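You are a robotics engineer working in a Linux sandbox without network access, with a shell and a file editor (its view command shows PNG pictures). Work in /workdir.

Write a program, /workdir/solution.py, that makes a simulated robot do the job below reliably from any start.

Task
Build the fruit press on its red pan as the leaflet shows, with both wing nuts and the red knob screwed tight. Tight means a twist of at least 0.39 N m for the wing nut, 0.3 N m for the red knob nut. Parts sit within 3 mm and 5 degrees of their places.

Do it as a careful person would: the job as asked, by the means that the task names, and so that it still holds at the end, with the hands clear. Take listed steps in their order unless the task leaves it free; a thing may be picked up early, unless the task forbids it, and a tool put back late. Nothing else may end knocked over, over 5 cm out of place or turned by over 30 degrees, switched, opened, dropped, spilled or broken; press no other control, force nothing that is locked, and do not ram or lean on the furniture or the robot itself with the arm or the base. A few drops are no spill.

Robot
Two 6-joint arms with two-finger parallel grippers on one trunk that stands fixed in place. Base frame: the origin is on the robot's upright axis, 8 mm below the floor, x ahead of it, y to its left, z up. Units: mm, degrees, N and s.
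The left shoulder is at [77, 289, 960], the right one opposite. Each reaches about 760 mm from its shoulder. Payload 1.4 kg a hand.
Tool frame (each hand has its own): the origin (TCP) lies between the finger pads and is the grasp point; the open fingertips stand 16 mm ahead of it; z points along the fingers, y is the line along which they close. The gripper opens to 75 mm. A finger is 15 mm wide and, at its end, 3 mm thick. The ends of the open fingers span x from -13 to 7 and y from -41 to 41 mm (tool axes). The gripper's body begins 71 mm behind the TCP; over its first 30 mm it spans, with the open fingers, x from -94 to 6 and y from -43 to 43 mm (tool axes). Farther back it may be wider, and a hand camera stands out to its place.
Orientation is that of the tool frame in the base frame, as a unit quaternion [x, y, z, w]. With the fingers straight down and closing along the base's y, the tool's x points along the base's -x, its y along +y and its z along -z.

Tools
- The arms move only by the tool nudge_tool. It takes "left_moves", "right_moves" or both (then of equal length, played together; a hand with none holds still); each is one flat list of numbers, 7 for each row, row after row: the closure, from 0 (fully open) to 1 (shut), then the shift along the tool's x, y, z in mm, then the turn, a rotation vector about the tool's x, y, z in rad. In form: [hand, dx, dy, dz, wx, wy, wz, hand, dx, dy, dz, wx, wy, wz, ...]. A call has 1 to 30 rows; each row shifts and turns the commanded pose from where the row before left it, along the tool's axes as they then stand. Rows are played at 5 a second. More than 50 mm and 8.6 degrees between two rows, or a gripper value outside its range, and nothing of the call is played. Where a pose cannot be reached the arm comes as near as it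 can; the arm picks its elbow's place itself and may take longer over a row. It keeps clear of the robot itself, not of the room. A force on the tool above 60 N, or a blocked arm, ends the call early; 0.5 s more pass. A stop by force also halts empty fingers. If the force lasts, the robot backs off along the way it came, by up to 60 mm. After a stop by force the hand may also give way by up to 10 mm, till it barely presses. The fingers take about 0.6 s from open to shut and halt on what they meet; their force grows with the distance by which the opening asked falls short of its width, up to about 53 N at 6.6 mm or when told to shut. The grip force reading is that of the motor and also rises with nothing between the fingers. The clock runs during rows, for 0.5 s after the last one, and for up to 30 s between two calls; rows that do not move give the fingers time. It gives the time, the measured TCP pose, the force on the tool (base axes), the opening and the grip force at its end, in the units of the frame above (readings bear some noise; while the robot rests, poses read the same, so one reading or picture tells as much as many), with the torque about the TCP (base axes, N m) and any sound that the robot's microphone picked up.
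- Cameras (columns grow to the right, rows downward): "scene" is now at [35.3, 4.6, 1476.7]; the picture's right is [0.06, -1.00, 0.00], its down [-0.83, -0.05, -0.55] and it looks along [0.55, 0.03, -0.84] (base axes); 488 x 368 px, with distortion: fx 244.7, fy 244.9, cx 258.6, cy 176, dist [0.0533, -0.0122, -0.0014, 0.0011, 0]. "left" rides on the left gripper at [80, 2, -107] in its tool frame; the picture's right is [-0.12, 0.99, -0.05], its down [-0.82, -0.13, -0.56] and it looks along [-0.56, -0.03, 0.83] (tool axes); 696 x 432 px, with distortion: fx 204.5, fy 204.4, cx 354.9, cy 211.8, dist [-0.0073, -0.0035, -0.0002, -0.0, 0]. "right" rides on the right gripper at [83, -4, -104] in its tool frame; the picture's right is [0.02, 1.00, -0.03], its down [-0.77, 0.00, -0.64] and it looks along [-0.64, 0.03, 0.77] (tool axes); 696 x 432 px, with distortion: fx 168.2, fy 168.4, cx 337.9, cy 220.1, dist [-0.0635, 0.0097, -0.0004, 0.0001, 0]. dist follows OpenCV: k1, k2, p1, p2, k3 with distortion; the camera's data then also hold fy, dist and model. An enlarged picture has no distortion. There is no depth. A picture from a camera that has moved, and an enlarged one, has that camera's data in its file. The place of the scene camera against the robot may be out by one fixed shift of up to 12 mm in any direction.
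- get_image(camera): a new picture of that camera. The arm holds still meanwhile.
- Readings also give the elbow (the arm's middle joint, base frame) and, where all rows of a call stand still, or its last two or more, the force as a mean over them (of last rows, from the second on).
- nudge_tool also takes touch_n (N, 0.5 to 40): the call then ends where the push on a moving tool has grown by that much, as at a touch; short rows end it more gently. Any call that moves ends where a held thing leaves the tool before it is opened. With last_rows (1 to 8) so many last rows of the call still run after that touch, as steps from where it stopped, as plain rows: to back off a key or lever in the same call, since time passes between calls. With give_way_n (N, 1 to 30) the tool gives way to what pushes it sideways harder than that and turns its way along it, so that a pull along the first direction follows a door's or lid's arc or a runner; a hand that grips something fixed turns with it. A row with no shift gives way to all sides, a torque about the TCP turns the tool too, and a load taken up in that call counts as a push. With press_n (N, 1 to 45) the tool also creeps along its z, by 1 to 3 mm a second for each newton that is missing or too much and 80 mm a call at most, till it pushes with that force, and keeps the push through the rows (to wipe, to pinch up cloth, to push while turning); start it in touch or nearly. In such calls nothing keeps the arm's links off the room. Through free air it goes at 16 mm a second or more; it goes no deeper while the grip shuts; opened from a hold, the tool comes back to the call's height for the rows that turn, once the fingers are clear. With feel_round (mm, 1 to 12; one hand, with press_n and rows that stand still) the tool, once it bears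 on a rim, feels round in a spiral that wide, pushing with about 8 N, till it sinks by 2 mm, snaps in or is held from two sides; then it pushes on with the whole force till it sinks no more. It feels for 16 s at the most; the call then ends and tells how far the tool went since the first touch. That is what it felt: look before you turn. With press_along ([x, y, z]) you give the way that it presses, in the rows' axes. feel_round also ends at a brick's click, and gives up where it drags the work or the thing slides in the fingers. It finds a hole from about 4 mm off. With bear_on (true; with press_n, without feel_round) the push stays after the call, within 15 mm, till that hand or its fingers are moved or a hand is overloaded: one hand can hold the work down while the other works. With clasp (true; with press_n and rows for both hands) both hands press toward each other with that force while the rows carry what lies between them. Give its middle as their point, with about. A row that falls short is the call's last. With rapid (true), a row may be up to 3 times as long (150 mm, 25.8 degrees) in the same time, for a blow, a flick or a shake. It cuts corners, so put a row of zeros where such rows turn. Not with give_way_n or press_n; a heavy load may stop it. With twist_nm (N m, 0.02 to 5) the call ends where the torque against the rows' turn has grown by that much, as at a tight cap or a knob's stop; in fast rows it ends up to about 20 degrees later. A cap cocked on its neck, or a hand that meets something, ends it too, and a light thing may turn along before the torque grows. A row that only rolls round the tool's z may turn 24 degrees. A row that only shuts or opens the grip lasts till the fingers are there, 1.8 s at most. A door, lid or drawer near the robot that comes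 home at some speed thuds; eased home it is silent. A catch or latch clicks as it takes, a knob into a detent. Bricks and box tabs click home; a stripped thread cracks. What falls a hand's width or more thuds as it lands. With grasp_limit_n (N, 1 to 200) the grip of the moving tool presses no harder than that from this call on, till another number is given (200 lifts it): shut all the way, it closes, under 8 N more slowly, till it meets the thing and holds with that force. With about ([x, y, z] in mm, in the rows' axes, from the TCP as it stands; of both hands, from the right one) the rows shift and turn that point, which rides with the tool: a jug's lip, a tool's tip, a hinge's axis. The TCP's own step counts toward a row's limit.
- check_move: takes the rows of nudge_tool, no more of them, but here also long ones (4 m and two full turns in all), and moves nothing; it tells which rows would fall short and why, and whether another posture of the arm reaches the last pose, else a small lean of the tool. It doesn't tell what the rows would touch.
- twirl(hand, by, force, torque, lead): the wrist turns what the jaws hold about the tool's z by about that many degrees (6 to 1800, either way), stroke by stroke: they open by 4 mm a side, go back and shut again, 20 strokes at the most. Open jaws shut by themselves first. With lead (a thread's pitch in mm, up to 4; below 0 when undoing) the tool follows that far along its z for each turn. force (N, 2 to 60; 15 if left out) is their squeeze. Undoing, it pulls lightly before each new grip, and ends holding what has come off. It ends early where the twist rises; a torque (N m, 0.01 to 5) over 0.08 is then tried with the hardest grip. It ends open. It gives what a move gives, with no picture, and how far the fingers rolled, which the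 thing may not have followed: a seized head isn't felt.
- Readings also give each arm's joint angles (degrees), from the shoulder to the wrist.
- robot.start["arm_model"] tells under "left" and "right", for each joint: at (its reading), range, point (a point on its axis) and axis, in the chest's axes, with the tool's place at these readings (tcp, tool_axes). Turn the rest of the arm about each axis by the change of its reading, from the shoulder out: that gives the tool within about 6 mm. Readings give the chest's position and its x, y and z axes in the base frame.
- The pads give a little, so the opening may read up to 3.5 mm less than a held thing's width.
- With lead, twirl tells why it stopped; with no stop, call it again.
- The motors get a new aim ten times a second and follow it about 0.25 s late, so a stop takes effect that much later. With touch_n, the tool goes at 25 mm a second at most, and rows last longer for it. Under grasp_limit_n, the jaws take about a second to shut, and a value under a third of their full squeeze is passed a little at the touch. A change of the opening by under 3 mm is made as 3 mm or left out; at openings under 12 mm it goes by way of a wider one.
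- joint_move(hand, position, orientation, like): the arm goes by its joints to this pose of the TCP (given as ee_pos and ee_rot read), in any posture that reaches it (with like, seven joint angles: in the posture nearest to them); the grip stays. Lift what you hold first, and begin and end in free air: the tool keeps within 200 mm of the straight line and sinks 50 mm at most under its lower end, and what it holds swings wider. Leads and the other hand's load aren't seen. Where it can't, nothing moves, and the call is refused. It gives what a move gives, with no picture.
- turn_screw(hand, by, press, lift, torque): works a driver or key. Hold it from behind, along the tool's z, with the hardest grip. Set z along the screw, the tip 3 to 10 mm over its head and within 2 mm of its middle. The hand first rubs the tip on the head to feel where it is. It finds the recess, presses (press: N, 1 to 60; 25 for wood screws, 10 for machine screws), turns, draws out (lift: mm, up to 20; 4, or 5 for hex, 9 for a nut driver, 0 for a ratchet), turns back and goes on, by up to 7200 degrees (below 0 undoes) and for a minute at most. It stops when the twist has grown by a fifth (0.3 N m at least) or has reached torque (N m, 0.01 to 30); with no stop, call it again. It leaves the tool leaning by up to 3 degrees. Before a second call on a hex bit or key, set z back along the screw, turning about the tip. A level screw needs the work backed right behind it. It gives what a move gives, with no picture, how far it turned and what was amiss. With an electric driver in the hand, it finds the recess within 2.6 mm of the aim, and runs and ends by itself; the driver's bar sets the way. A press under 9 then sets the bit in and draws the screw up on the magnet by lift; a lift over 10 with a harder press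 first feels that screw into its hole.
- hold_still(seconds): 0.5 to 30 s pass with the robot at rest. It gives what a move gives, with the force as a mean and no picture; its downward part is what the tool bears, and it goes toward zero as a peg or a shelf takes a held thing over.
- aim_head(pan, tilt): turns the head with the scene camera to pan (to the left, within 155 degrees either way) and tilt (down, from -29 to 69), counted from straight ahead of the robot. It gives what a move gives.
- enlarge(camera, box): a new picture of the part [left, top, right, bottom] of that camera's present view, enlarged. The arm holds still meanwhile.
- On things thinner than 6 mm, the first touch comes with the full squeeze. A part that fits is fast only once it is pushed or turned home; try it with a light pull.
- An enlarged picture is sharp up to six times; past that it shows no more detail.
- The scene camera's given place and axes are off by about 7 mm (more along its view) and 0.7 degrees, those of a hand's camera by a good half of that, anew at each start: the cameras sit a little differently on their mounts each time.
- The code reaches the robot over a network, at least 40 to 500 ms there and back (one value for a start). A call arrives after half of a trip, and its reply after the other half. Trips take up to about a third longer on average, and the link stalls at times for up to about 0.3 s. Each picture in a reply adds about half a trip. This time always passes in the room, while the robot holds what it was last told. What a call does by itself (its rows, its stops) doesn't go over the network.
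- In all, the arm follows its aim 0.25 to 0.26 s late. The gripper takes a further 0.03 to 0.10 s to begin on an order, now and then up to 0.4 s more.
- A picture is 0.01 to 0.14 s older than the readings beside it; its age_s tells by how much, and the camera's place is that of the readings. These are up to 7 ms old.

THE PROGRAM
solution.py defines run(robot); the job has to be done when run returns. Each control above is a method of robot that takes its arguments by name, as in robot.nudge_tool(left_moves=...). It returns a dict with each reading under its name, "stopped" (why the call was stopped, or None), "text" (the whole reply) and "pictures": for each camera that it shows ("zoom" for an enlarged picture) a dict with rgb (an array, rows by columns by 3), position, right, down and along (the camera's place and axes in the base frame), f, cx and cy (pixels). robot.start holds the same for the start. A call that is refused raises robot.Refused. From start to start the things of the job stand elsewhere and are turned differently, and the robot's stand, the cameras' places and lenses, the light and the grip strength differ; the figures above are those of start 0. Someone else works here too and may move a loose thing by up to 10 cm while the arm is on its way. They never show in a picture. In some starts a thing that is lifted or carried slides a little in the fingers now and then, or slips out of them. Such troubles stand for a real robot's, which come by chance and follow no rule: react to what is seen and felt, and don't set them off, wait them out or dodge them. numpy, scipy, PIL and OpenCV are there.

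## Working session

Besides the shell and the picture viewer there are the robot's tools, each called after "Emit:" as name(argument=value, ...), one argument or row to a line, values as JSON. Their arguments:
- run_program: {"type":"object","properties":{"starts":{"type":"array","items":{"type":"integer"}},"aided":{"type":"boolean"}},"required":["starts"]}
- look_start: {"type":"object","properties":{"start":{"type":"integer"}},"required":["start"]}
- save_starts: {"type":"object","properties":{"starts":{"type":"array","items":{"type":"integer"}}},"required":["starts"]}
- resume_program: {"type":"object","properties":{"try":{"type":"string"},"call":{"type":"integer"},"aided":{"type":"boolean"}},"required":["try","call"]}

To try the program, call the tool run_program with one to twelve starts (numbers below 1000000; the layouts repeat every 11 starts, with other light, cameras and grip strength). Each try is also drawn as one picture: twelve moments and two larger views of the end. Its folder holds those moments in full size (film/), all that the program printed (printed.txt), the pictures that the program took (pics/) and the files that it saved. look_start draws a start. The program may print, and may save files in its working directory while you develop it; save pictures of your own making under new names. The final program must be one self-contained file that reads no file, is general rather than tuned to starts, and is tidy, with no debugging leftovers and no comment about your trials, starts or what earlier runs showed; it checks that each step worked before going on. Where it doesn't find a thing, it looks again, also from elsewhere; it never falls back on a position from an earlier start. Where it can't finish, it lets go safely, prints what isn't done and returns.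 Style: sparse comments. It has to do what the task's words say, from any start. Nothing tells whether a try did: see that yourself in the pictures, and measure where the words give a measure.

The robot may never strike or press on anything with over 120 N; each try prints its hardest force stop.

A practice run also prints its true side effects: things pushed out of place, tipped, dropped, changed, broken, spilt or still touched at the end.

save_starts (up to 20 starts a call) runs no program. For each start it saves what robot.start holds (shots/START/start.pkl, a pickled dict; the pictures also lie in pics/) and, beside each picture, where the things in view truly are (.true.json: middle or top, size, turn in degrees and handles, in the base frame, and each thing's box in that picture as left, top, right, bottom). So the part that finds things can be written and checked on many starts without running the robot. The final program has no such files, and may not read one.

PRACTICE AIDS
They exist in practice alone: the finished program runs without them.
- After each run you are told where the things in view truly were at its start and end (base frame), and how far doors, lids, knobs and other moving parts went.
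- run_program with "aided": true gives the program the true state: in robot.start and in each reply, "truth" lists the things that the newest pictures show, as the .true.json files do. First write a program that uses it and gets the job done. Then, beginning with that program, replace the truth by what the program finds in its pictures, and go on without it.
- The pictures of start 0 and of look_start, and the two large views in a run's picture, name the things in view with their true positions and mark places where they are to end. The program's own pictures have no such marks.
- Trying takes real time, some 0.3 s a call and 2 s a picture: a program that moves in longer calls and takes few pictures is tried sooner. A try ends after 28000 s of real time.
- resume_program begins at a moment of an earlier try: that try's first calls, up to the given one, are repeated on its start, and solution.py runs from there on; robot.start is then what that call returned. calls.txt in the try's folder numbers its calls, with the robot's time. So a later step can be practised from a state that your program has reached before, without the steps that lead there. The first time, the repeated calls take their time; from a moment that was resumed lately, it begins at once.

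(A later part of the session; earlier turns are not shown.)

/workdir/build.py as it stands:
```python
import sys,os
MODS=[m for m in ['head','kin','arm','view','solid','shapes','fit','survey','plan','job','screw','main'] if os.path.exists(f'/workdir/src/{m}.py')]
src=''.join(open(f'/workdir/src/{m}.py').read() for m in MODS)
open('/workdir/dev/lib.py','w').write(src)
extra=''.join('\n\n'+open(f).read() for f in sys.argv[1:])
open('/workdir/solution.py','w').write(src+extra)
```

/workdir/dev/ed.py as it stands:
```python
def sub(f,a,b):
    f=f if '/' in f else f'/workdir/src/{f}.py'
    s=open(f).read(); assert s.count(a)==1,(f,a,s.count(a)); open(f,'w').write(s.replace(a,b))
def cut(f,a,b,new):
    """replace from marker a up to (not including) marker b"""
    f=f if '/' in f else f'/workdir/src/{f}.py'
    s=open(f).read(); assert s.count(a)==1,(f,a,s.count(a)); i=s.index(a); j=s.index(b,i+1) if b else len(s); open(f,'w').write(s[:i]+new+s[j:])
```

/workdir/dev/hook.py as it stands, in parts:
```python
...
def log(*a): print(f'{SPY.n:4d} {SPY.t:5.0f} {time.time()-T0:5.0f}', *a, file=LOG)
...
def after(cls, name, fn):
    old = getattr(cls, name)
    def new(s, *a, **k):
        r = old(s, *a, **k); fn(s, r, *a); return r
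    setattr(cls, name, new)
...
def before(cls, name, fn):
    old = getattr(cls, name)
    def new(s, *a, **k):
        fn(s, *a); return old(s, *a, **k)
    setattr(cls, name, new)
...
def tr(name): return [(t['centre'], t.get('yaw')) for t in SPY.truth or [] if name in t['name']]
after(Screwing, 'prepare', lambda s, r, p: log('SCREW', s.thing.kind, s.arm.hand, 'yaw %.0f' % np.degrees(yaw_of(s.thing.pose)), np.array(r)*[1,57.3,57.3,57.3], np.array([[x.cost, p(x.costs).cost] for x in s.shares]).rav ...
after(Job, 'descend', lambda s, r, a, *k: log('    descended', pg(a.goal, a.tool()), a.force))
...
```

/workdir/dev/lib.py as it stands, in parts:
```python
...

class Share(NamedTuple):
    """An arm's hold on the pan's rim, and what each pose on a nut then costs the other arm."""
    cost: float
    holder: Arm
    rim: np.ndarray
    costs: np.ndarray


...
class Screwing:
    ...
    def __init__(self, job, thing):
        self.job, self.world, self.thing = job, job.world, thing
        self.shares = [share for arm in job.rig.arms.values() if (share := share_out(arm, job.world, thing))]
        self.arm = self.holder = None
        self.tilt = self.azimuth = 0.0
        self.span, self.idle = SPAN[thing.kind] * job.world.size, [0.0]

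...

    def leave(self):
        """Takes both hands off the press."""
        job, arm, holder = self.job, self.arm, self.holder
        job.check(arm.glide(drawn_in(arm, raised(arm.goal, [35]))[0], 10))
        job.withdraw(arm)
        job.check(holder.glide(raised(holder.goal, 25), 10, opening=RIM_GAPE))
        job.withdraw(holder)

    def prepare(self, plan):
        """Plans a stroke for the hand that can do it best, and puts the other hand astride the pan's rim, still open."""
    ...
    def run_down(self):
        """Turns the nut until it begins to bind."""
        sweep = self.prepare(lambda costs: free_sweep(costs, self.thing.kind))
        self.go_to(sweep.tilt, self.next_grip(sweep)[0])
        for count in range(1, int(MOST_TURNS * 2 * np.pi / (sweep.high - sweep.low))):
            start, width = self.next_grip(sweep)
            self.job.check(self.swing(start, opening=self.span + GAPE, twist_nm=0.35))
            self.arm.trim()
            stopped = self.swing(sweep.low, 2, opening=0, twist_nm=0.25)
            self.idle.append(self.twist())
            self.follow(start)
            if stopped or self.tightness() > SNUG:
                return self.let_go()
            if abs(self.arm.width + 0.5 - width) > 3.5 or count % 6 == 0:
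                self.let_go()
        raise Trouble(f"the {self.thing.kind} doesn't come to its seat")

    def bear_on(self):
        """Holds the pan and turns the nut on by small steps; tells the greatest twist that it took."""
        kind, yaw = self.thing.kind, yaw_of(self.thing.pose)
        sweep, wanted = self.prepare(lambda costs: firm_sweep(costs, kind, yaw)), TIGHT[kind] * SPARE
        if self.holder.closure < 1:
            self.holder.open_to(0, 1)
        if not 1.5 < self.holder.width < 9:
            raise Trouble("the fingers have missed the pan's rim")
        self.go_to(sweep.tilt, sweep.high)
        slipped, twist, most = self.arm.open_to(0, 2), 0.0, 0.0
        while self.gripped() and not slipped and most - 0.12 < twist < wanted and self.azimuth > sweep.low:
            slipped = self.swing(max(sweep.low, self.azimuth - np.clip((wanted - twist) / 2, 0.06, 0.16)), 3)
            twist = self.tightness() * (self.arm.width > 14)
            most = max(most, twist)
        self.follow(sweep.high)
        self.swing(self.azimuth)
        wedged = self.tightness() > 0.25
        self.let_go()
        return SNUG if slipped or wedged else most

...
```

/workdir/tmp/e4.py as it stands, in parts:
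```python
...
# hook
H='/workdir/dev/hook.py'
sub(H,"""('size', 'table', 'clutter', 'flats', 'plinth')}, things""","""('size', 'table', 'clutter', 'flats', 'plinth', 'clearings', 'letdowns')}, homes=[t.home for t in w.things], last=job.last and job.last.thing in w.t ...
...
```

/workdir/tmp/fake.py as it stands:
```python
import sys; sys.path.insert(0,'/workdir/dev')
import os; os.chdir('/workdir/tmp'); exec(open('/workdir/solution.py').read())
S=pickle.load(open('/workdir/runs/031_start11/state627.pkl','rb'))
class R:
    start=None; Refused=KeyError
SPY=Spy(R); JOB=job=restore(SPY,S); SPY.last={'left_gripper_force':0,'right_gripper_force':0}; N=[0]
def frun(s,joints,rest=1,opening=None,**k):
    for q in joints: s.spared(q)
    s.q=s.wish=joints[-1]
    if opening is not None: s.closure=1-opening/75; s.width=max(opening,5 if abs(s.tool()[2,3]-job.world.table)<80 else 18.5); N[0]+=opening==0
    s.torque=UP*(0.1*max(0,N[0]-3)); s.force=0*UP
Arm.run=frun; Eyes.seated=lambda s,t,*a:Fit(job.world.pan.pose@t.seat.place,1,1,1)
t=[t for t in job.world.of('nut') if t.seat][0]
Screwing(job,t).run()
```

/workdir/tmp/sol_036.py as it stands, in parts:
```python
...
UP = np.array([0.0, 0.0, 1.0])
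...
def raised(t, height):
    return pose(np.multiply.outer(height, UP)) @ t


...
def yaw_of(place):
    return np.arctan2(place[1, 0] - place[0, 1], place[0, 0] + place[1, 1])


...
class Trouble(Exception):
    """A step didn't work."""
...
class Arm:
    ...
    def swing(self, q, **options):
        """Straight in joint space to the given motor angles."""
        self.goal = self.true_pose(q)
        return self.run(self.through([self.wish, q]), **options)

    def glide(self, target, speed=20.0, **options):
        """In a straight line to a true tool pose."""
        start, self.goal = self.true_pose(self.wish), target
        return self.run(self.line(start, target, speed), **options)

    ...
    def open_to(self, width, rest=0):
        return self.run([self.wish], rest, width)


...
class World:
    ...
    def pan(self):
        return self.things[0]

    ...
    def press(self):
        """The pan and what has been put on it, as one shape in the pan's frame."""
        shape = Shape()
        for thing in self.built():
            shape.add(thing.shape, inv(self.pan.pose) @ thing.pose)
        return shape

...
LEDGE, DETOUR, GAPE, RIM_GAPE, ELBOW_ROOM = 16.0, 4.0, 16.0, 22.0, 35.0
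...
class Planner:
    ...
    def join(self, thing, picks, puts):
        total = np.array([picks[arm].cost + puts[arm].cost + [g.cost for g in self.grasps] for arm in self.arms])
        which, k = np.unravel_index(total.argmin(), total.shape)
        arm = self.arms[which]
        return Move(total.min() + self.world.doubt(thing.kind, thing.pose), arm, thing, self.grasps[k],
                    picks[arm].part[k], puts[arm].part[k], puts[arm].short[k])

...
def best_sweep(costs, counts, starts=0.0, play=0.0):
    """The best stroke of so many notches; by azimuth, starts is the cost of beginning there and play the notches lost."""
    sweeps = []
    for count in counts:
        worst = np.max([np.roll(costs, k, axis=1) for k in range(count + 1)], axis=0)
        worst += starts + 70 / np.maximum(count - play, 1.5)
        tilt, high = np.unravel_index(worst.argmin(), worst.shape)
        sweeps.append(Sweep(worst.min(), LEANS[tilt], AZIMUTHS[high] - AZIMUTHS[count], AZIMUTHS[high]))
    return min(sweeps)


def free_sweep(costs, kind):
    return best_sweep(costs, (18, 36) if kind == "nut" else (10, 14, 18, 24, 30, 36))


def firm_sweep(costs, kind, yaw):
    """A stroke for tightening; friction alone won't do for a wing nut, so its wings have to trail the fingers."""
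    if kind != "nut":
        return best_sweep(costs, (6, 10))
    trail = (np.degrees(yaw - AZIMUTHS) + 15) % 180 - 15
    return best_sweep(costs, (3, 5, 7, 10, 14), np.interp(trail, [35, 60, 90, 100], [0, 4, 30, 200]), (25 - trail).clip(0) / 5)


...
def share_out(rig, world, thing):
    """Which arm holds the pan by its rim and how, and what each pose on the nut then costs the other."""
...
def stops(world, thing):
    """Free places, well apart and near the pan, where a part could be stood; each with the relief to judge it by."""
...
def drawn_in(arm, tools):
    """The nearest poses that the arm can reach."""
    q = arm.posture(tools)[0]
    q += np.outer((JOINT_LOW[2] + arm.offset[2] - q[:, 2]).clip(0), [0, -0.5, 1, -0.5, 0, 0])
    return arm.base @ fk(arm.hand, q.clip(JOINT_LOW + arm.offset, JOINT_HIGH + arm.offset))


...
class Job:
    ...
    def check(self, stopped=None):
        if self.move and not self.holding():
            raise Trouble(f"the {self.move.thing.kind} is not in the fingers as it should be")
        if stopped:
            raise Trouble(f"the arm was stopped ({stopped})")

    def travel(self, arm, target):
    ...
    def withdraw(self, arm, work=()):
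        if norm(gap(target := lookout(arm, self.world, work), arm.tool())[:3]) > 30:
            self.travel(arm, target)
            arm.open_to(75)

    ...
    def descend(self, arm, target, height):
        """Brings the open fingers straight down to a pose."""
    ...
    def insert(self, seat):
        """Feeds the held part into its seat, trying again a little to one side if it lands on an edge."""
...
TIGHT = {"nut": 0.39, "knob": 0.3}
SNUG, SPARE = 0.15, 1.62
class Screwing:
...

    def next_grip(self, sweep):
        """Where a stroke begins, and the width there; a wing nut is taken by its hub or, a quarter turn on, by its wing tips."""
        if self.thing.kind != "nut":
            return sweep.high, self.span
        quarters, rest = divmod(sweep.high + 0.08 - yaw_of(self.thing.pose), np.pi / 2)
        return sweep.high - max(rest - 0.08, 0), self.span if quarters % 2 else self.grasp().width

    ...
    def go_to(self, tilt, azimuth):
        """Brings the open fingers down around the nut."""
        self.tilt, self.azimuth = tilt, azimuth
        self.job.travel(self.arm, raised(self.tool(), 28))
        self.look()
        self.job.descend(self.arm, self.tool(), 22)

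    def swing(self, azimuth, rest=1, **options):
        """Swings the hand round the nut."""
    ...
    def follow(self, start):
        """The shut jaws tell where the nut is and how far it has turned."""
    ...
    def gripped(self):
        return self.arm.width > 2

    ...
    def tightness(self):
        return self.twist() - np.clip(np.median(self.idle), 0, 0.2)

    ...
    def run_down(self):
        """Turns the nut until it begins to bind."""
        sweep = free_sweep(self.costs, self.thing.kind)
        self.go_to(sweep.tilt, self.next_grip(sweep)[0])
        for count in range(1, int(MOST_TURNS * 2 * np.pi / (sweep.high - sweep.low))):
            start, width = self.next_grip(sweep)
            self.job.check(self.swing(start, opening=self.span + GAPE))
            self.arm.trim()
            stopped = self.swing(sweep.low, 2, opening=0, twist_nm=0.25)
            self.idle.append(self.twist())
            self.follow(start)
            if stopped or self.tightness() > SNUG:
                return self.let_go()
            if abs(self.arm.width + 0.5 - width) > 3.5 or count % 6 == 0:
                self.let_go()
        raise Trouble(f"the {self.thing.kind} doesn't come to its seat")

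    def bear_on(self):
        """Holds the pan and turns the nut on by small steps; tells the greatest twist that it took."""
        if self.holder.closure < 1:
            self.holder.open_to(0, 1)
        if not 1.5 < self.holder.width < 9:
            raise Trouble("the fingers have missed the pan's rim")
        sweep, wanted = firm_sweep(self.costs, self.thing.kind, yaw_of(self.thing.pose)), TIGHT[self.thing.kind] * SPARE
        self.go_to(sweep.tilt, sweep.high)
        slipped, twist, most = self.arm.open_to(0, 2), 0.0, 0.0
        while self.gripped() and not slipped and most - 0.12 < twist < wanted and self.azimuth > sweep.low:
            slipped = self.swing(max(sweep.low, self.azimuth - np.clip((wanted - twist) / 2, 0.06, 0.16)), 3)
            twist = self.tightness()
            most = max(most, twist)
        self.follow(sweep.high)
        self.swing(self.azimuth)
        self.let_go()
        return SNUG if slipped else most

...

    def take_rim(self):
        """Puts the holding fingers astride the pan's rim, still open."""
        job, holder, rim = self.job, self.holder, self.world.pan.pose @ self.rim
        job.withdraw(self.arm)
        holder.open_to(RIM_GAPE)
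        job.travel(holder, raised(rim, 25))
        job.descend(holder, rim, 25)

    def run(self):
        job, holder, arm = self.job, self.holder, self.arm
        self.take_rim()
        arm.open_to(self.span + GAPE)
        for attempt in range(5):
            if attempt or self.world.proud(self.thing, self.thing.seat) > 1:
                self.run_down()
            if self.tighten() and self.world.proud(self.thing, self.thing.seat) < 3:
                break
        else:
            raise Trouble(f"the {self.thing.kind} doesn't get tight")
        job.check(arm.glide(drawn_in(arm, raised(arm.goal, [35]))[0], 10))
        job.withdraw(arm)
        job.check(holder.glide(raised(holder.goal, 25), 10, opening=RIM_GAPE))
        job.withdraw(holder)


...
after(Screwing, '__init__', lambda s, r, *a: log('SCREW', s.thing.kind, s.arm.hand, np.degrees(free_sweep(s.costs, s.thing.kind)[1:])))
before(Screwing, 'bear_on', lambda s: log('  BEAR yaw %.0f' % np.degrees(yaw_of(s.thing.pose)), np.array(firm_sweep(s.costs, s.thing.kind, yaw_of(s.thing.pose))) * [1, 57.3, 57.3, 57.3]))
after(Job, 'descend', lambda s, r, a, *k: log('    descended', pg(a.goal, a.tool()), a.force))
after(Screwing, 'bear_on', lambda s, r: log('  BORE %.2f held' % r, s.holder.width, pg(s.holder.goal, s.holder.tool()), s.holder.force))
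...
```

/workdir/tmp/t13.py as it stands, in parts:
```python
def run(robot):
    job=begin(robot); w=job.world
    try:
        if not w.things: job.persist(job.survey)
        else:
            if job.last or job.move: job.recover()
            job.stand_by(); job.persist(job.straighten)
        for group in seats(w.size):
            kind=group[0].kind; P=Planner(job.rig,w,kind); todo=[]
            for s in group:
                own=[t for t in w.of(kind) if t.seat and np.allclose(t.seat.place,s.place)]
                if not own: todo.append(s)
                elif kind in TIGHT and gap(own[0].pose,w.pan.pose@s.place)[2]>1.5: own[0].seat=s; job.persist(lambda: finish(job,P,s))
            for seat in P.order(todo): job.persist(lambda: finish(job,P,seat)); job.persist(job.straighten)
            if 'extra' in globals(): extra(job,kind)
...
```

```bash
cd /workdir && sed -n 378,505p runs/036_start25/log.txt | grep -v "anchor\|pan \[" | cut -c1-150; tail -5 tmp/log.txt | cut -c1-170
```

```text
 737  1717  1928   STROKE F [ 1.1 -0.1 -1.1][  0.   -0.  120.3]
 740  1718  1944   SEATED nut q0.75 s0.7 [ 0.9 -0.1 -1.1][  1.   -0.3 120.2]
 740  1718  1944   BEAR yaw -129 [13.6 60.  -5.  30. ]
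 744  1726  1984   SEATED nut q0.57 s1.0 [ 0.9  0.1 -1. ][  0.   -0.1 120.5]
 747  1736  2007     descended [-0.6  0.4  0.9][-0.   0.2 -0.1] [-0.6  0.   0.3]
 749  1740  2027     swing 21 [-0.4 -0.4  1.5][ 0.1  0.5 -1.2] [-1.4 -1.2  0. ] tw 0.13 w 19.7 G 60.0 H [-1.1 -0.7 -0.4]
 750  1742  2038     swing 12 [-0.4 -0.4  1.3][ 0.   0.2 -1.2] [3.1 0.2 0. ] tw 0.19 w 20.0 G 59.9 H [-1.  -0.6 -0.4]
 751  1744  2048     swing 2 [-0.3 -0.5  1.5][ 0.3 -0.3 -2. ] [ 2.  -0.3 -0.1] tw 0.25 w 20.0 G 59.9 H [-1.  -0.7 -0.4]
 752  1746  2057     swing -5 [-0.3 -0.8  1.3][ 0.1 -0.5 -2.2] [ 1.8 -2.6 -0.5] tw 0.41 w 19.7 G 59.9 H [-1.  -0.7 -0.4]
 752  1746  2057   STROKE F [ 1.4 -0.2 -1.1][ 0.  -0.  87.7]
 753  1748  2062     swing -3 [-0.3 -0.2  0.9][-0.1  0.3 -0.4] [ 2.1  1.7 -0.4] tw -0.05 w 20.0 G 60.3 H [-1.1 -0.7 -0.4]
 756  1750  2074   SEATED nut q0.51 s0.9 [ 1.3 -0.7 -0.8][-0.5  0.2 88.2]
 756  1750  2074   BORE 0.40 held 4.9 [-1.  -0.7  1.5][-0.1 -0.1 -0.4] [-0.2 -1.3  0.8]
 756  1750  2074   BEAR yaw -161 [ 45.6  75.  -15.   10. ]
 759  1756  2097   SEATED nut q0.57 s0.8 [-1.5 -0.4 -0.7][-0.1 -0.7 88.7]
 764  1769  2139     descended [-0.   1.2  0.5][-0.1  0.1 -0.1] [-0.2  0.4 -0.6]
 766  1774  2157     swing 1 [ 0.1 -2.3  1.4][ 0.   0.1 -1.4] [2.2 1.3 1.4] tw 0.17 w 19.4 G 59.5 H [-1.1 -0.7 -0.4]
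 767  1776  2167     swing -8 [ 0.4 -2.5  1.5][ 0.5 -0.5 -2.4] [ 0.6 -1.5 -0.7] tw 0.51 w 19.7 G 59.7 H [-1.1 -0.7 -0.4]
 768  1778  2176     swing -12 [ 0.5 -2.5  1.5][ 0.7 -0.6 -2.7] [ 0.5 -2.3 -0.2] tw 0.44 w 19.7 G 60.1 H [-1.1 -0.7 -0.4]
 769  1780  2184     swing -15 [ 0.4 -2.4  1.7][ 0.7 -0.8 -2.3] [-1.6 -2.8  0.3] tw 0.54 w 19.7 G 59.9 H [-1.2 -0.9 -0.4]
 769  1780  2184   STROKE F [-0.2 -1.2 -0.8][ 0. -0. 66.]
 770  1781  2191     swing -13 [-0.4  0.6  1.3][ 0.6 -0.2 -0.5] [1.  1.2 2. ] tw 0.08 w 19.4 G 59.9 H [-1.2 -0.9 -0.4]
 773  1783  2205   SEATED nut q0.66 s0.7 [ 0.   0.6 -1.3][ 0.5 -0.2 79.1]
 773  1783  2205   BORE 0.53 held 4.9 [-1.2 -0.9  1.5][-0.2 -0.1 -0.4] [ 0.4 -0.5  2.1]
 773  1783  2205   BEAR yaw -170 [48.1 52.5 10.  25. ]
 776  1790  2233   SEATED nut q0.56 s1.5 [-0.2  0.6 -0.9][ 0.   0.2 79.6]
 779  1800  2259     descended [-0.2  0.2 -1.5][-0.1  0.2 -0.1] [0.  0.5 0.6]
 781  1804  2273     swing 16 [ 1.4 -0.3 -1.5][ 0.2 -0.1 -0.9] [-1.1 -1.4 -1. ] tw 0.01 w 19.4 G 60.1 H [-1.2 -0.9 -0.4]
 782  1806  2281     swing 10 [ 1.8 -0.7 -1.1][ 0.3 -0.1 -1. ] [-2.7 -1.9  0.9] tw 0.16 w 18.8 G 59.9 H [-1.2 -0.9 -0.4]
 782  1806  2281   STROKE F [ 0.5  0.5 -1. ][ 0.  -0.  65.6]
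 783  1807  2286     swing 11 [ 1.4  0.4 -2. ][ 0.3 -0.  -0.1] [ 1.2  1.6 -2.5] tw -0.04 w 18.8 G 59.4 H [-1.1 -0.7 -0.4]
 786  1809  2299   SEATED nut q0.47 s0.9 [ 0.   0.4 -0.9][ 1.5  1.3 67.5]
 786  1809  2299   BORE 0.15 held 4.9 [-1.1 -0.7  1.5][-0.1 -0.1 -0.4] [ 0.  -1.2  0.6]
 789  1816  2325   SEATED nut q0.57 s1.0 [-0.4  0.3 -1. ][-0.5 -0.1 79.7]
 795  1831  2367     descended [0.  1.7 2.3][ 0.1  0.1 -0.1] [-0.4  0.2 -0.1]
 796  1834  2384     swing 11 [16.8 -3.6 -2.1][ 1.9 -1.2 -0.3] [-15.7  -8.6   3.9] tw 0.69 w 60.6 G 0.1 H [-3.3 -1.7 -0.5]
 797  1838  2401     swing -5 [ 7.1 -5.3 -1.5][0.9 0.3 0.1] [-15.   -5.3   3.8] tw 0.62 w 4.6 G 59.8 H [-2.9 -1.  -1. ]
 797  1838  2401   STROKE F [ 2.6 -1.1 -1.1][ 0.  -0.  63.9]
 800  1840  2420 STATE 800 to recover
 820  1858  2478     PRESS MOVED [553.6 141.7 748. ] 111.9
 820  1858  2478     standing q0.70 s1.3 [-0.2  0.   0.3][-0.1  0.  -0.1]
 820  1858  2479     standing q0.77 s2.6 [-0.2  0.   0.3][ 0.2 -0.   0. ]
 820  1858  2479     standing q0.65 s2.9 [ 0.2 -0.1  0.5][-0.  -0.2  0.1]
 820  1858  2479 STATE 820 recovered
 820  1858  2479 SCREW nut right [75. -5. 85.]
 825  1886  2488     descended [-0.8 -0.8 -1.7][-0.1  0.1 -0.3] [ 0.  -0.4  0.3]
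 826  1888  2489   BEAR yaw 176 [33.  82.5 25.  95. ]
 830  1894  2511   SEATED nut q0.51 s1.2 [ 2.1 -1.2 -0.2][-0.7 -2.5 69. ]
 835  1908  2543     descended [ 0.   0.8 -1.2][0.1 0.1 0.1] [-0.4 -0.8  0.7]
 837  1912  2556     swing 86 [-2.  -1.6 -0.4][-0.6  1.6 -0. ] [3.6 2.1 0.4] tw 0.21 w 42.9 G 55.5 H [-0.2 -0.4 -0.4]
 838  1914  2563     swing 77 [-3.   0.1  0. ][-0.4  2.1  1.1] [ 1.2  2.2 -1. ] tw -0.14 w 41.2 G 58.9 H [-0.2 -0.4 -0.5]
 838  1914  2563   STROKE F [ 0.9 -2.8 -0.3][ 0.  -0.  49.6]
 839  1916  2567     swing 76 [-0.9 -0.4  0.2][-0.3  2.1  0.2] [ 1.7  2.2 -0.9] tw -0.14 w 41.2 G 57.7 H [-0.2 -0.4 -0.5]
 842  1917  2582   SEATED nut q0.66 s1.0 [-0.7 -0.3 -1.1][ 1.4 -0.1 73. ]
 842  1917  2582   BORE 0.21 held 4.6 [-0.2 -0.4 -1.1][ 0.1 -0.2 -0.5] [ 0.1  0.2 -0.1]
 842  1917  2582   BEAR yaw -175 [41.  82.5 25.  95. ]
 845  1924  2601   SEATED nut q0.64 s1.1 [-1.1 -0.3 -1.2][ 0.5  0.4 73.1]
 848  1933  2623     descended [-0.4 -0.2 -2.1][-0.5  0.3  0.2] [-4.1 -1.7  0.7]
 850  1937  2637     swing 86 [-1.4 -1.4 -2.3][-1.   1.7 -0.1] [ 1.1  0.4 -1.6] tw 0.05 w 43.2 G 56.2 H [-0.2 -0.4 -0.5]
 851  1940  2647     swing 77 [-2.5 -0.5 -2.1][-0.9  1.8  1.2] [ 3.6  3.3 -0.8] tw -0.13 w 41.5 G 59.1 H [-0.2 -0.4 -0.5]
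 851  1940  2647   STROKE F [-2.  -1.6 -1.3][ 0.  -0.  53.5]
 852  1941  2652     swing 75 [-0.9 -1.1 -2. ][-0.8  1.7  0.3] [ 2.4  3.  -0.9] tw -0.13 w 41.5 G 58.9 H [-0.2 -0.4 -0.5]
 855  1943  2665   SEATED nut q0.64 s1.0 [-0.9 -0.4 -1.1][ 1.6 -0.3 73.1]
 855  1943  2665   BORE 0.05 held 4.6 [-0.2 -0.4 -1.1][ 0.1 -0.2 -0.5] [ 1.1 -0.5 -0.4]
 858  1951  2696   SEATED nut q0.51 s0.8 [-1.1 -0.9 -1. ][ 1.  -1.4 72.2]
 861  1959  2720     descended [-1.   1.7  0.1][-0.   0.2  0. ] [-0.2 -0.7  0.6]
 862  1961  2725     swing 4 [0.7 1.5 0.6][-0.1  0.   0.3] [-0.6 -0.9  0.6] tw -0.00 w 60.6 G 0.0 H [-0.2 -0.4 -0.5]
 863  1963  2733   !! nudge_tool stopped in row 2 (right hand): the torque grew by the amount asked; the commanded pose is now the measured one ['stop
 863  1963  2733     swing -5 [0. 0. 0.][0. 0. 0.] [0.2 1.2 0.8] tw 0.04 w 18.8 G 59.8 H [-0.2 -0.3 -0.5]
 863  1963  2733   STROKE F [-0.2 -1.2 -1. ][ 0.  -0.  71.8]
 866  1965  2747   SEATED nut q0.71 s0.7 [ 0.3 -1.  -1. ][ 1.4  0.5 74.9]
 866  1965  2747   BEAR yaw -173 [48.3 60.   0.  15. ]
 869  1970  2766   SEATED nut q0.53 s0.9 [-0.1 -1.4 -1. ][-0.8 -0.9 73.1]
 873  1981  2799     descended [-0.1  0.7  1.2][ 0.3  0.1 -0.3] [-0.3 -0.1  0.5]
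 875  1986  2815     swing 6 [-0.3 -0.1  1.1][ 0.1  0.1 -0.9] [-0.7 -1.  -0.2] tw 0.16 w 18.8 G 60.4 H [-0.2 -0.3 -0.5]
 876  1988  2822     swing 0 [-0.5 -0.3  1.3][ 0.3 -0.2 -2.2] [-1.3 -1.1 -0.4] tw 0.35 w 19.1 G 59.8 H [-0.2 -0.3 -0.5]
 876  1988  2822   STROKE F [ 0.1 -1.5 -1.1][ 0.  -0.  60.3]
 877  1989  2828     swing 2 [-0.4 -0.2  0.7][ 0.3  0.3 -0.4] [ 2.8  2.4 -0.2] tw 0.10 w 19.1 G 60.1 H [-0.2 -0.3 -0.5]
 880  1991  2841   SEATED nut q0.66 s0.7 [-1.   0.1 -1.8][-1.6 -1.8 72. ]
 880  1991  2841   BORE 0.33 held 4.6 [-0.2 -0.3 -1.4][ 0.1 -0.2 -0.5] [-0.3 -0.1 -0.9]
 880  1991  2841   BEAR yaw -176 [40.1 82.5 25.  95. ]
 883  1999  2872   SEATED nut q0.59 s1.1 [-0.9 -0.1 -1.5][ 0.3  0.3 72.8]
 888  2011  2905     descended [0.5 0.4 3. ][-0.1 -0.4 -0.1] [-4.2 -0.8  0.1]
 890  2015  2925     swing 86 [-1.3 -1.6  2.4][-0.   0.7  0.2] [ 6.5  3.4 -0.2] tw 0.95 w 43.5 G 58.7 H [-0.2 -0.4 -0.5]
 890  2015  2925   STROKE F [-1.2 -0.8 -1.5][ 0.  -0.  63.4]
 891  2016  2936     swing 86 [-0.3 -1.6  2.8][-0.   0.6 -0. ] [ 2.4  1.2 -0.5] tw 0.73 w 43.5 G 58.8 H [-0.2 -0.4 -0.5]
 894  2018  2952   SEATED nut q0.62 s1.1 [-1.  -0.3 -1.2][ 0.7 -0.2 72.9]
 894  2018  2952   BORE 0.93 held 4.6 [-0.2 -0.4 -1.5][ 0.1 -0.2 -0.5] [ 0.7 -0.8  0.3]
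 900  2039  2993 STATE 900 
   0     0     2   STROKE F [ 0.3  0.4 -0. ][ 0.   0.  -9.1]
   0     0     2     swing 46 [ 0.3 -0.6  0. ][ 0.  -0.  -0.1] [0. 0. 0.] tw 1.00 w 18.5 G 0 H [0.2 0.7 0.1]
   0     0     2     pan []
   0     0     2   BORE 0.15 held 5 [0.2 0.7 0. ][-0.  -0.   0.1] [0. 0. 0.]
   0     0     2 TROUBLE the fingers slip on the nut ['<module>', 'run', 'tighten']
```

```bash
cd /workdir && cat src/shapes.py
```

```text
ROD, ROD_TOP, PAN_FLOOR, TRAY = 88.55, 164.0, 17.0, 5.2


def pan_shape():
    def rim(inset, z):
        arc = polygon(51.4 - inset, z, 24)[:7] + [64.9, 27.6, 0]
        return np.vstack([arc, arc[::-1] * [-1, 1, 1], arc * [-1, -1, 1], arc[::-1] * [1, -1, 1]])

    shape = Shape(4)
    shape.solid(rim(4, -PAN_FLOOR), rim(2.1, -8.3), rim(0, 0))
    shape.loops(rim(0, 9.6), rim(2.1, -8.3))
    edges = [rim(0, 0), rim(0, 9.6), rim(4.3, 9.6), rim(7, 0)]
    corners = [0, 3, 6, 7, 10, 13, 14, 17, 20, 21, 24, 27]
    for a, b in zip(corners, np.roll(corners, 1)):
        shape.solid(*[edge[[a, b]] for edge in edges])
    for spout in (0, np.pi):
        shape.solid(*[turned(oblong(-13, 13, 77, 99, z), spout) for z in (-7, 8)])
    for x in (-ROD, ROD):
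        shape.round([x, 0, 0], [x, 0, ROD_TOP], 4.6)
        for radius, z in (4.6, 0), (4.6, 146), (3.7, ROD_TOP):
            shape.circle(radius, z, (x, 0))
    return shape


def add_eyes(shape, radius, height, neck, root):
    for side in (-1, 1):
        shape.post(radius, 0, height, (side * ROD, 0), 5.2)
        low, high = [oblong(side * root, side * (ROD - np.sqrt(radius ** 2 - neck ** 2)), -neck, neck, z) for z in (0, height)]
        shape.solid(low, high)
        shape.lines([*low[::2], *high[::2]], [*low[1::2], *high[1::2]])


def band_shape(inner, outer, eye_height, pockets):
    shape = Shape()
    edges = [octagon(apothem, z) for apothem in (inner, outer) for z in (0, 16.3)]
    shape.loops(*edges)
    shape.lines([*edges[0], *edges[2]], [*edges[1], *edges[3]])
    for k in range(8):
        shape.solid(*[edge[[k - 1, k]] for edge in edges])
        if pockets:
            shape.loops(turned(oblong(46, 58.4, -16.5, 16.5, 16.3), k * np.pi / 4))
    add_eyes(shape, 11.1, eye_height, 6.3, outer)
    return shape


def stave_shape():
    shape = Shape()
    low, high = [oblong(-15.8, 15.8, -5.5, 5.5, z) for z in (2.7, 90.4)]
    foot, top = [oblong(-14, 14, -3.8, 3.8, z) for z in (0, 93.1)]
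    shape.solid(foot, low, high, top)
    shape.loops(low, high, top)
    shape.lines(low, high)
    return shape


def turned_shape(step, *posts, bore=0):
    shape = Shape(step)
    for post in posts:
        shape.post(*post, bore=bore)
    return shape


def beam_shape():
    shape = turned_shape(3, (15.7, 0, 21.5), (11.1, 64.4, 68.3))
    add_eyes(shape, 12, 14, 9.8, 12.3)
    shape.round([0, 0, 21.5], [0, 0, 64.4], 7.2)
    shape.prism(square(5.6, 68.3), square(5.25, 81))
    shape.round([0, 0, 81], [0, 0, 92], 3.5)
    shape.circle(2.9, 92)
    return shape


def nut_shape():
    shape = turned_shape(1.5, (9.4, 0, 12.1), bore=4.9)
    wing = np.array([[9, 0, 3.2], [19.2, 0, 10.2], [21, 0, 22], [13, 0, 22], [9, 0, 12.4]])
    for angle in (0, np.pi):
        shape.prism(turned(wing - [0, 2.05, 0], angle), turned(wing + [0, 2.05, 0], angle))
    return shape


def handle_shape():
    shape = Shape(2)
    shape.prism(square(11.9, 0), square(11.9, 12.4))
    shape.loops(square(6.6, 12.4))
    for way in polygon(1, 0, 4):
        shape.round(11.9 * way + 7.2 * UP, 37 * way + 7.2 * UP, 4.1)
        shape.post(7.25, 3.6, 11, 43.8 * way[:2])
        shape.solid(polygon(7.25, 11, 12, 43.8 * way), polygon(3.7, 14.6, 12, 43.8 * way))
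        shape.circle(3.7, 14.6, 43.8 * way[:2])
    return shape


SHAPES = {
    "pan": pan_shape(),
    "ring": band_shape(43.4, 61, 10.3, True),
    "hoop": band_shape(59.2, 61.9, 16, False),
    "stave": stave_shape(),
    "long sleeve": turned_shape(2, (8.75, 0, 60.4), bore=5.15),
    "short sleeve": turned_shape(2, (8.75, 0, 41.5), bore=5.15),
    "plate": turned_shape(3, (42.1, 0, 13.2), (18.5, 15, 18.7), (10.2, 19, 122.6)),
    "beam": beam_shape(),
    "nut": nut_shape(),
    "handle": handle_shape(),
    "knob": turned_shape(1.5, (8, 0, 7), (15, 7, 18.2)),
}
SYMMETRY = {"pan": 2, "ring": 2, "hoop": 2, "stave": 2, "beam": 2, "nut": 2, "handle": 4}
TIPPED = {"stave": [(90, 0), (90, 90)], "long sleeve": [(90, 0)], "short sleeve": [(90, 0)], "plate": [(106, 0)],
          "beam": [(95, 0)], "nut": [(109, 0), (90, 0)], "knob": [(45, 0), (90, 0)]}
REVERSIBLE = ("stave", "long sleeve", "short sleeve")


def finger_shape():
    """The finger on the tool's +y side with the jaws shut."""
    shape = Shape()
    cuts = [np.array([[back, inner, z], [5.5, inner, z], [5.5, front, z], [max(back, -12), front, z], [back, rear, z]])
            for z, back, inner, front, rear in [(15.5, -7, 0, 3, 3), (0, -20.5, 0, 5, 4), (-12, -31, 0, 9, 5),
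                                                (-35, -54, 1, 20, 8), (-46, -72, 2, 27, 12), (-52, -98, 2, 30, 20),
                                                (-70, -98, 2, 30, 20)]]
    for a, b in zip(cuts, cuts[1:]):
        shape.solid(a, b)
    return shape


def palm_shape(camera):
    shape = Shape(7)
    shape.solid(oblong(-95, 6, -44, 44, -56), oblong(-95, 6, -44, 44, -90))
    shape.solid(oblong(-95, -70, -17, 17, -90), oblong(-95, -70, -17, 17, -112))
    shape.round([-44, 0, -90], [-44, 0, -180], 30)
    x, y, z = camera
    shape.solid(*[oblong(x - 14, x + 18, y - 14, y + 14, z + dz) for dz in (4, -30)])
    shape.solid(*[oblong(-20, x, min(y, 0) - 12, max(y, 0) + 12, z + dz) for dz in (-10, -24)])
    return shape


FINGER = finger_shape()
LINK = Shape()
LINK.solid(polygon(28, -45, 6), polygon(52, 0, 6), polygon(28, 45, 6))
MIRROR = np.diag([1.0, -1, 1, 1])


def jaws(tool, width):
    return [(FINGER, tool @ side @ pose([0, width / 2, 0])) for side in (np.eye(4), MIRROR)]
```

```bash
cd /workdir && grep -n "def share_out" -A22 tmp/sol_036.py; grep -n "^class Screwing" -A14 tmp/sol_036.py
```

```text
1750:def share_out(rig, world, thing):
1751-    """Which arm holds the pan by its rim and how, and what each pose on the nut then costs the other."""
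1752-    options, tools, at = [], world.pan.pose @ rim_grasps(world.size), (world.pan.pose @ thing.seat.place)[:3, 3]
1753-    for holder, turner in itertools.permutations(rig.arms.values()):
1754-        cost = rate(holder, Relief(world), tools, RIM_GAPE, 35)[0] + 15 * np.abs(tools[:, 2, 1])
1755-        cost -= norm((tools @ [0, 0, -100, 1])[:, :2] - at[:2]) / 40
1756-        turning, effort = turning_costs(turner, world, thing)
1757-        usable = np.isfinite(effort)
1758-        while np.isfinite(cost.min()) and usable.any():
1759-            k, total = cost.argmin(), effort.copy()
1760-            balls = holder.balls(tools[k])
1761-            room = np.minimum(turner.room(turning[usable], balls), turner.room(raised(turning[usable], 30), balls))
1762-            total[usable] += np.where(room < ELBOW_ROOM, np.inf, (2 - room / ELBOW_ROOM).clip(0) * 2)
1763-            total = total.reshape(len(LEANS), -1)
1764-            firm = np.mean([firm_sweep(total, thing.kind, yaw).cost for yaw in turns(thing.kind, 15)])
1765-            options.append((cost[k] + free_sweep(total, thing.kind).cost + firm, holder, inv(world.pan.pose) @ tools[k], total))
1766-            cost[norm((tools - tools[k]) @ [0, 0, -100, 1]) < 15] = np.inf
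1767-    if not np.isfinite(min([option[0] for option in options], default=np.inf)):
1768-        raise Trouble(f"the arms can't both hold the pan and turn the {thing.kind}")
1769-    return min(options, key=lambda option: option[0])[1:]
1770-
1771-
1772-def stops(world, thing):
2313:class Screwing:
2314-    """One hand holds the pan while the other turns a nut down, stroke by stroke."""
2315-
2316-    def __init__(self, job, thing):
2317-        self.job, self.world, self.thing = job, job.world, thing
2318-        self.holder, self.rim, self.costs = share_out(job.rig, job.world, thing)
2319-        self.arm, self.tilt, self.azimuth = self.holder.other, 0.0, 0.0
2320-        self.span, self.idle = SPAN[thing.kind] * job.world.size, [0.0]
2321-
2322-    def grasp(self):
2323-        return turning_grasp(self.thing.kind, self.tilt, self.world.size)
2324-
2325-    def tool(self):
2326-        return upright(self.thing.at, self.azimuth) @ self.grasp().tool
2327-
```

```bash
cd /workdir && python3 - <<'EOF'
import sys; sys.path.insert(0,'dev')
from ed import *
old=open('tmp/sol_036.py').read()
i=old.index('def share_out(rig'); j=old.index('def stops(world')
cut('plan','class Share(NamedTuple):','def stops(world',old[i:j])
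sub('plan','np.maximum(count - play, 1.5)','np.maximum(count - play, 0.3)')
cut('screw','        self.shares = [share','        self.span, self.idle','''        self.holder, self.rim, self.costs = share_out(job.rig, job.world, thing)
        self.arm, self.tilt, self.azimuth = self.holder.other, 0.0, 0.0
''')
cut('screw','    def leave(self):','    def next_grip','''    def take_rim(self):
        """Puts the holding fingers astride the pan's rim, still open."""
        job, holder, rim = self.job, self.holder, self.world.pan.pose @ self.rim
        job.withdraw(self.arm)
        holder.open_to(RIM_GAPE)
        job.travel(holder, raised(rim, 25))
        job.descend(holder, rim, 25)

    def leave(self):
        """Takes both hands off the press."""
        job, arm, holder = self.job, self.arm, self.holder
        job.check(arm.glide(drawn_in(arm, raised(arm.goal, [35]))[0], 10))
        job.withdraw(arm)
        job.check(holder.glide(raised(holder.goal, 25), 10, opening=RIM_GAPE))
        job.withdraw(holder)

''')
sub('screw','sweep = self.prepare(lambda costs: free_sweep(costs, self.thing.kind))','sweep = free_sweep(self.costs, self.thing.kind)')
cut('screw','        kind, yaw = self.thing.kind, yaw_of','        self.follow(sweep.high)','''        if self.holder.closure < 1:
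            self.holder.open_to(0, 1)
        if not 1.5 < self.holder.width < 9:
            raise Trouble("the fingers have missed the pan's rim")
        sweep, wanted = firm_sweep(self.costs, self.thing.kind, yaw_of(self.thing.pose)), TIGHT[self.thing.kind] * SPARE
        self.go_to(sweep.tilt, sweep.high)
        slipped, twist, most = self.arm.open_to(0, 2), 0.0, 0.0
        while self.gripped() and not slipped and most - 0.12 < twist < wanted and self.azimuth > sweep.low:
            step = np.clip((wanted - twist) / 2, 0.05, 0.16 if self.arm.width < 36 else 0.05)
            slipped = self.swing(max(sweep.low, self.azimuth - step), 3)
            twist = self.tightness() * (self.arm.width > 14)
            most = max(most, twist)
''')
sub('screw','''    def run(self):
        for attempt''','''    def run(self):
        self.take_rim()
        self.arm.open_to(self.span + GAPE)
        for attempt''')
sub('screw','wedged = self.tightness() > 0.25','wedged = self.tightness() > max(most / 2, 0.25)')
s=open('dev/hook.py').read().split('\n')
s=["before(Screwing, 'bear_on', lambda s: log('  BEAR yaw %.0f' % np.degrees(yaw_of(s.thing.pose)), np.array(firm_sweep(s.costs, s.thing.kind, yaw_of(s.thing.pose))) * [1, 57.3, 57.3, 57.3]))\nafter(Screwing, '__init__', lambda s, r, *a: log('SCREW', s.thing.kind, s.arm.hand, np.degrees(free_sweep(s.costs, s.thing.kind)[1:])))" if l.startswith("after(Screwing, 'prepare'") else l for l in s]
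open('dev/hook.py','w').write('\n'.join(s))
sub('/workdir/tmp/fake.py',"s.torque=UP*(0.1*max(0,N[0]-3))","s.torque=UP*(0.1*max(0,N[0]-3))*(rest>1)")
EOF
python3 build.py dev/hook.py tmp/t13.py && python3 tmp/fake.py && grep -c . tmp/log.txt; grep "BORE\|BEAR" tmp/log.txt | cut -c1-120
```

```text
98
   0     0     1   BEAR yaw 83 [  6.3  52.5 -15.   55. ]
   0     0     1   BORE 0.40 held 5 [0.2 0.7 0. ][-0.  -0.   0.1] [0. 0. 0.]
   0     0     1   BEAR yaw 83 [  6.3  52.5 -15.   55. ]
   0     0     1   BORE 0.50 held 5 [0.2 0.7 0. ][-0.  -0.   0.1] [0. 0. 0.]
   0     0     1   BEAR yaw 83 [  6.3  52.5 -15.   55. ]
   0     0     2   BORE 0.60 held 5 [0.2 0.7 0. ][-0.  -0.   0.1] [0. 0. 0.]
```

Emit:
run_program(
  starts=[27,28,29,30],
  aided=true,
)

```text
start 27: the program ran to its end; ended at 868 s after 537 calls; force stops 1, the hardest at 68 N; side effects: fp long is still touched; picture: runs/037_start27/film.png
truly, at the start (base frame, mm): press pan middle [516.0, -160.0, 826.0], turned 100.0 degrees; foot ring middle [367.0, 173.0, 744.0], turned -131.0 degrees; oak stave middle [451.0, -369.0, 784.0], turned 85.0 degrees; oak stave middle [417.0, -430.0, 784.0], turned 71.0 degrees; oak stave middle [466.0, -475.0, 784.0], turned 73.0 degrees; oak stave middle [649.0, -431.0, 780.0], turned 179.0 degrees; oak stave middle [580.0, -396.0, 780.0], turned 71.0 degrees; oak stave middle [556.0, -573.0, 780.0], turned -53.0 degrees; oak stave middle [594.0, -455.0, 780.0], turned -24.0 degrees; oak stave middle [648.0, -506.0, 780.0], turned 100.0 degrees; long sleeve middle [368.0, -302.0, 762.0], turned 171.0 degrees; short sleeve middle [394.0, -467.0, 758.0], turned -139.0 degrees; long sleeve middle [374.0, -437.0, 767.0], turned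 -29.0 degrees; short sleeve middle [392.0, -519.0, 758.0], turned 0.0 degrees; top hoop middle [522.0, 160.0, 744.0], turned 87.0 degrees; press plate middle [298.0, -362.0, 801.0], turned 63.0 degrees
truly, at the end (base frame, mm): press pan middle [516.0, -160.0, 826.0], turned 100.0 degrees; foot ring middle [508.0, -161.0, 757.0], turned -80.0 degrees; oak stave middle [498.0, -108.0, 801.0], turned 10.0 degrees; oak stave middle [518.0, -216.0, 801.0], turned -170.0 degrees; oak stave middle [539.0, -117.0, 801.0], turned 145.0 degrees; oak stave middle [454.0, -171.0, 801.0], turned -80.0 degrees; oak stave middle [562.0, -152.0, 801.0], turned 100.0 degrees; oak stave middle [553.0, -193.0, 801.0], turned 55.0 degrees; oak stave middle [463.0, -131.0, 801.0], turned 55.0 degrees; oak stave middle [477.0, -207.0, 801.0], turned 145.0 degrees; long sleeve middle [524.0, -253.0, 792.0], turned -22.0 degrees; short sleeve middle [393.0, -467.0, 758.0], turned -139.0 degrees; long sleeve middle [379.0, -437.0, 768.0], turned -22.0 degrees; short sleeve middle [391.0, -519.0, 758.0], turned 0.0 degrees; top hoop middle [522.0, 160.0, 744.0], turned 87.0 degrees; press plate middle [342.0, -392.0, 801.0], turned 64.0 degrees
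209 askew 1
392 the arm was stopped (stopped in row 2 (right hand): the force on the t
413 the long sleeve is no longer where it was
441 the fingers have missed the long sleeve
463 the long sleeve is no longer where it was
492 the fingers have missed the long sleeve
514 the long sleeve is no longer where it was
535 the long sleeve is no longer where it was
FAILED RuntimeError('too many troubles')

start 28: the program ran to its end; ended at 1754 s after 951 calls; force stops 0; side effects: none; picture: runs/037_start28/film.png
truly, at the start (base frame, mm): press pan middle [425.0, -86.0, 840.0], turned -73.0 degrees; foot ring middle [263.0, 181.0, 758.0], turned 102.0 degrees; oak stave middle [455.0, -322.0, 799.0], turned 100.0 degrees; oak stave middle [443.0, -365.0, 799.0], turned 108.0 degrees; oak stave middle [423.0, -481.0, 799.0], turned -101.0 degrees; oak stave middle [486.0, -497.0, 799.0], turned 100.0 degrees; oak stave middle [587.0, -330.0, 794.0], turned -129.0 degrees; oak stave middle [639.0, -475.0, 794.0], turned 77.0 degrees; oak stave middle [687.0, -505.0, 794.0], turned -2.0 degrees; oak stave middle [592.0, -382.0, 794.0], turned -15.0 degrees; long sleeve middle [389.0, -352.0, 782.0], turned -137.0 degrees; short sleeve middle [350.0, -280.0, 767.0], turned -17.0 degrees; long sleeve middle [414.0, -377.0, 782.0], turned -14.0 degrees; short sleeve middle [415.0, -529.0, 772.0], turned 76.0 degrees; top hoop middle [413.0, 221.0, 758.0], turned -93.0 degrees; press plate middle [313.0, -362.0, 815.0], turned -52.0 degrees
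truly, at the end (base frame, mm): press pan middle [424.0, -86.0, 840.0], turned -74.0 degrees; foot ring middle [434.0, -83.0, 771.0], turned -74.0 degrees; oak stave middle [483.0, -110.0, 816.0], turned -119.0 degrees; oak stave middle [460.0, -34.0, 816.0], turned 151.0 degrees; oak stave middle [418.0, -31.0, 816.0], turned -164.0 degrees; oak stave middle [449.0, -137.0, 816.0], turned -164.0 degrees; oak stave middle [407.0, -132.0, 816.0], turned 152.0 degrees; oak stave middle [385.0, -57.0, 816.0], turned -119.0 degrees; oak stave middle [380.0, -98.0, 816.0], turned 106.0 degrees; oak stave middle [487.0, -68.0, 816.0], turned 106.0 degrees; long sleeve middle [407.0, 7.0, 806.0], turned -23.0 degrees; short sleeve middle [408.0, 7.0, 878.0], turned 37.0 degrees; long sleeve middle [460.0, -173.0, 806.0], turned 0.0 degrees; short sleeve middle [459.0, -174.0, 878.0], turned 138.0 degrees; top hoop middle [433.0, -83.0, 847.0], turned -74.0 degrees; press plate middle [434.0, -84.0, 828.0], turned -7.0 degrees
444 askew 2
459 askew 1
590 the nut is no longer where it was
818 the handle is no longer where it was
888 the knob doesn't sit in its place
906 no arm can bring a knob to its place
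920 no arm can bring a knob to its place
934 no arm can bring a knob to its place
948 no arm can bring a knob to its place
FAILED RuntimeError('too many troubles')

start 29: the program ran to its end; ended at 2055 s after 1032 calls; force stops 0; side effects: none; picture: runs/037_start29/film.png
truly, at the start (base frame, mm): press pan middle [550.0, 119.0, 835.0], turned -76.0 degrees; foot ring middle [373.0, 418.0, 757.0], turned -84.0 degrees; oak stave middle [556.0, -102.0, 795.0], turned -99.0 degrees; oak stave middle [491.0, -241.0, 795.0], turned -30.0 degrees; oak stave middle [570.0, -233.0, 795.0], turned 84.0 degrees; oak stave middle [565.0, -290.0, 795.0], turned 85.0 degrees; oak stave middle [741.0, -123.0, 791.0], turned -58.0 degrees; oak stave middle [686.0, -314.0, 791.0], turned 76.0 degrees; oak stave middle [760.0, -290.0, 791.0], turned 81.0 degrees; oak stave middle [596.0, -328.0, 795.0], turned 4.0 degrees; long sleeve middle [553.0, -189.0, 779.0], turned 164.0 degrees; short sleeve middle [521.0, -115.0, 769.0], turned -68.0 degrees; long sleeve middle [514.0, -149.0, 779.0], turned 12.0 degrees; short sleeve middle [491.0, -298.0, 769.0], turned -76.0 degrees; top hoop middle [526.0, 436.0, 757.0], turned 135.0 degrees; press plate middle [449.0, -119.0, 811.0], turned 30.0 degrees
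truly, at the end (base frame, mm): press pan middle [549.0, 118.0, 835.0], turned -77.0 degrees; foot ring middle [558.0, 121.0, 769.0], turned -77.0 degrees; oak stave middle [604.0, 93.0, 811.0], turned -122.0 degrees; oak stave middle [547.0, 172.0, 811.0], turned 13.0 degrees; oak stave middle [571.0, 70.0, 811.0], turned 13.0 degrees; oak stave middle [587.0, 166.0, 811.0], turned 148.0 degrees; oak stave middle [507.0, 108.0, 811.0], turned -77.0 degrees; oak stave middle [512.0, 148.0, 811.0], turned -122.0 degrees; oak stave middle [530.0, 75.0, 811.0], turned 148.0 degrees; oak stave middle [610.0, 133.0, 811.0], turned -77.0 degrees; long sleeve middle [537.0, 207.0, 802.0], turned 150.0 degrees; short sleeve middle [538.0, 208.0, 871.0], turned -73.0 degrees; long sleeve middle [578.0, 33.0, 802.0], turned -23.0 degrees; short sleeve middle [579.0, 33.0, 871.0], turned -25.0 degrees; top hoop middle [557.0, 120.0, 842.0], turned 103.0 degrees; press plate middle [559.0, 120.0, 823.0], turned 49.0 degrees
279 the stave is not in the fingers as it should be
ALL DONE 1029 2051.1

start 30: the program ran to its end; ended at 2387 s after 1044 calls; force stops 0; side effects: none; picture: runs/037_start30/film.png
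truly, at the start (base frame, mm): press pan middle [574.0, 112.0, 842.0], turned -84.0 degrees; foot ring middle [384.0, 374.0, 761.0], turned -95.0 degrees; oak stave middle [515.0, -105.0, 801.0], turned 97.0 degrees; oak stave middle [548.0, -155.0, 801.0], turned 103.0 degrees; oak stave middle [548.0, -215.0, 801.0], turned 86.0 degrees; oak stave middle [644.0, -94.0, 797.0], turned 166.0 degrees; oak stave middle [571.0, -99.0, 801.0], turned 97.0 degrees; oak stave middle [578.0, -157.0, 801.0], turned 97.0 degrees; oak stave middle [674.0, -210.0, 797.0], turned 124.0 degrees; oak stave middle [742.0, -280.0, 797.0], turned 57.0 degrees; long sleeve middle [447.0, -132.0, 784.0], turned 170.0 degrees; short sleeve middle [484.0, -202.0, 775.0], turned 107.0 degrees; long sleeve middle [463.0, -254.0, 784.0], turned -177.0 degrees; short sleeve middle [501.0, -282.0, 775.0], turned 166.0 degrees; top hoop middle [543.0, 405.0, 761.0], turned -112.0 degrees; press plate middle [344.0, -150.0, 818.0], turned -69.0 degrees
truly, at the end (base frame, mm): press pan middle [573.0, 112.0, 842.0], turned -84.0 degrees; foot ring middle [583.0, 113.0, 774.0], turned -85.0 degrees; oak stave middle [625.0, 78.0, 818.0], turned 49.0 degrees; oak stave middle [578.0, 168.0, 818.0], turned -175.0 degrees; oak stave middle [618.0, 155.0, 818.0], turned 141.0 degrees; oak stave middle [588.0, 59.0, 818.0], turned -175.0 degrees; oak stave middle [637.0, 119.0, 818.0], turned 95.0 degrees; oak stave middle [548.0, 71.0, 818.0], turned 141.0 degrees; oak stave middle [528.0, 108.0, 818.0], turned 96.0 degrees; oak stave middle [541.0, 147.0, 818.0], turned -130.0 degrees; long sleeve middle [574.0, 205.0, 809.0], turned -158.0 degrees; short sleeve middle [574.0, 205.0,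 880.0], turned 98.0 degrees; long sleeve middle [592.0, 21.0, 809.0], turned -54.0 degrees; short sleeve middle [592.0, 21.0, 880.0], turned -160.0 degrees; top hoop middle [583.0, 113.0, 849.0], turned -85.0 degrees; press plate middle [582.0, 112.0, 830.0], turned 13.0 degrees
288 the press is not where it was
ALL DONE 1041 2380.2
```

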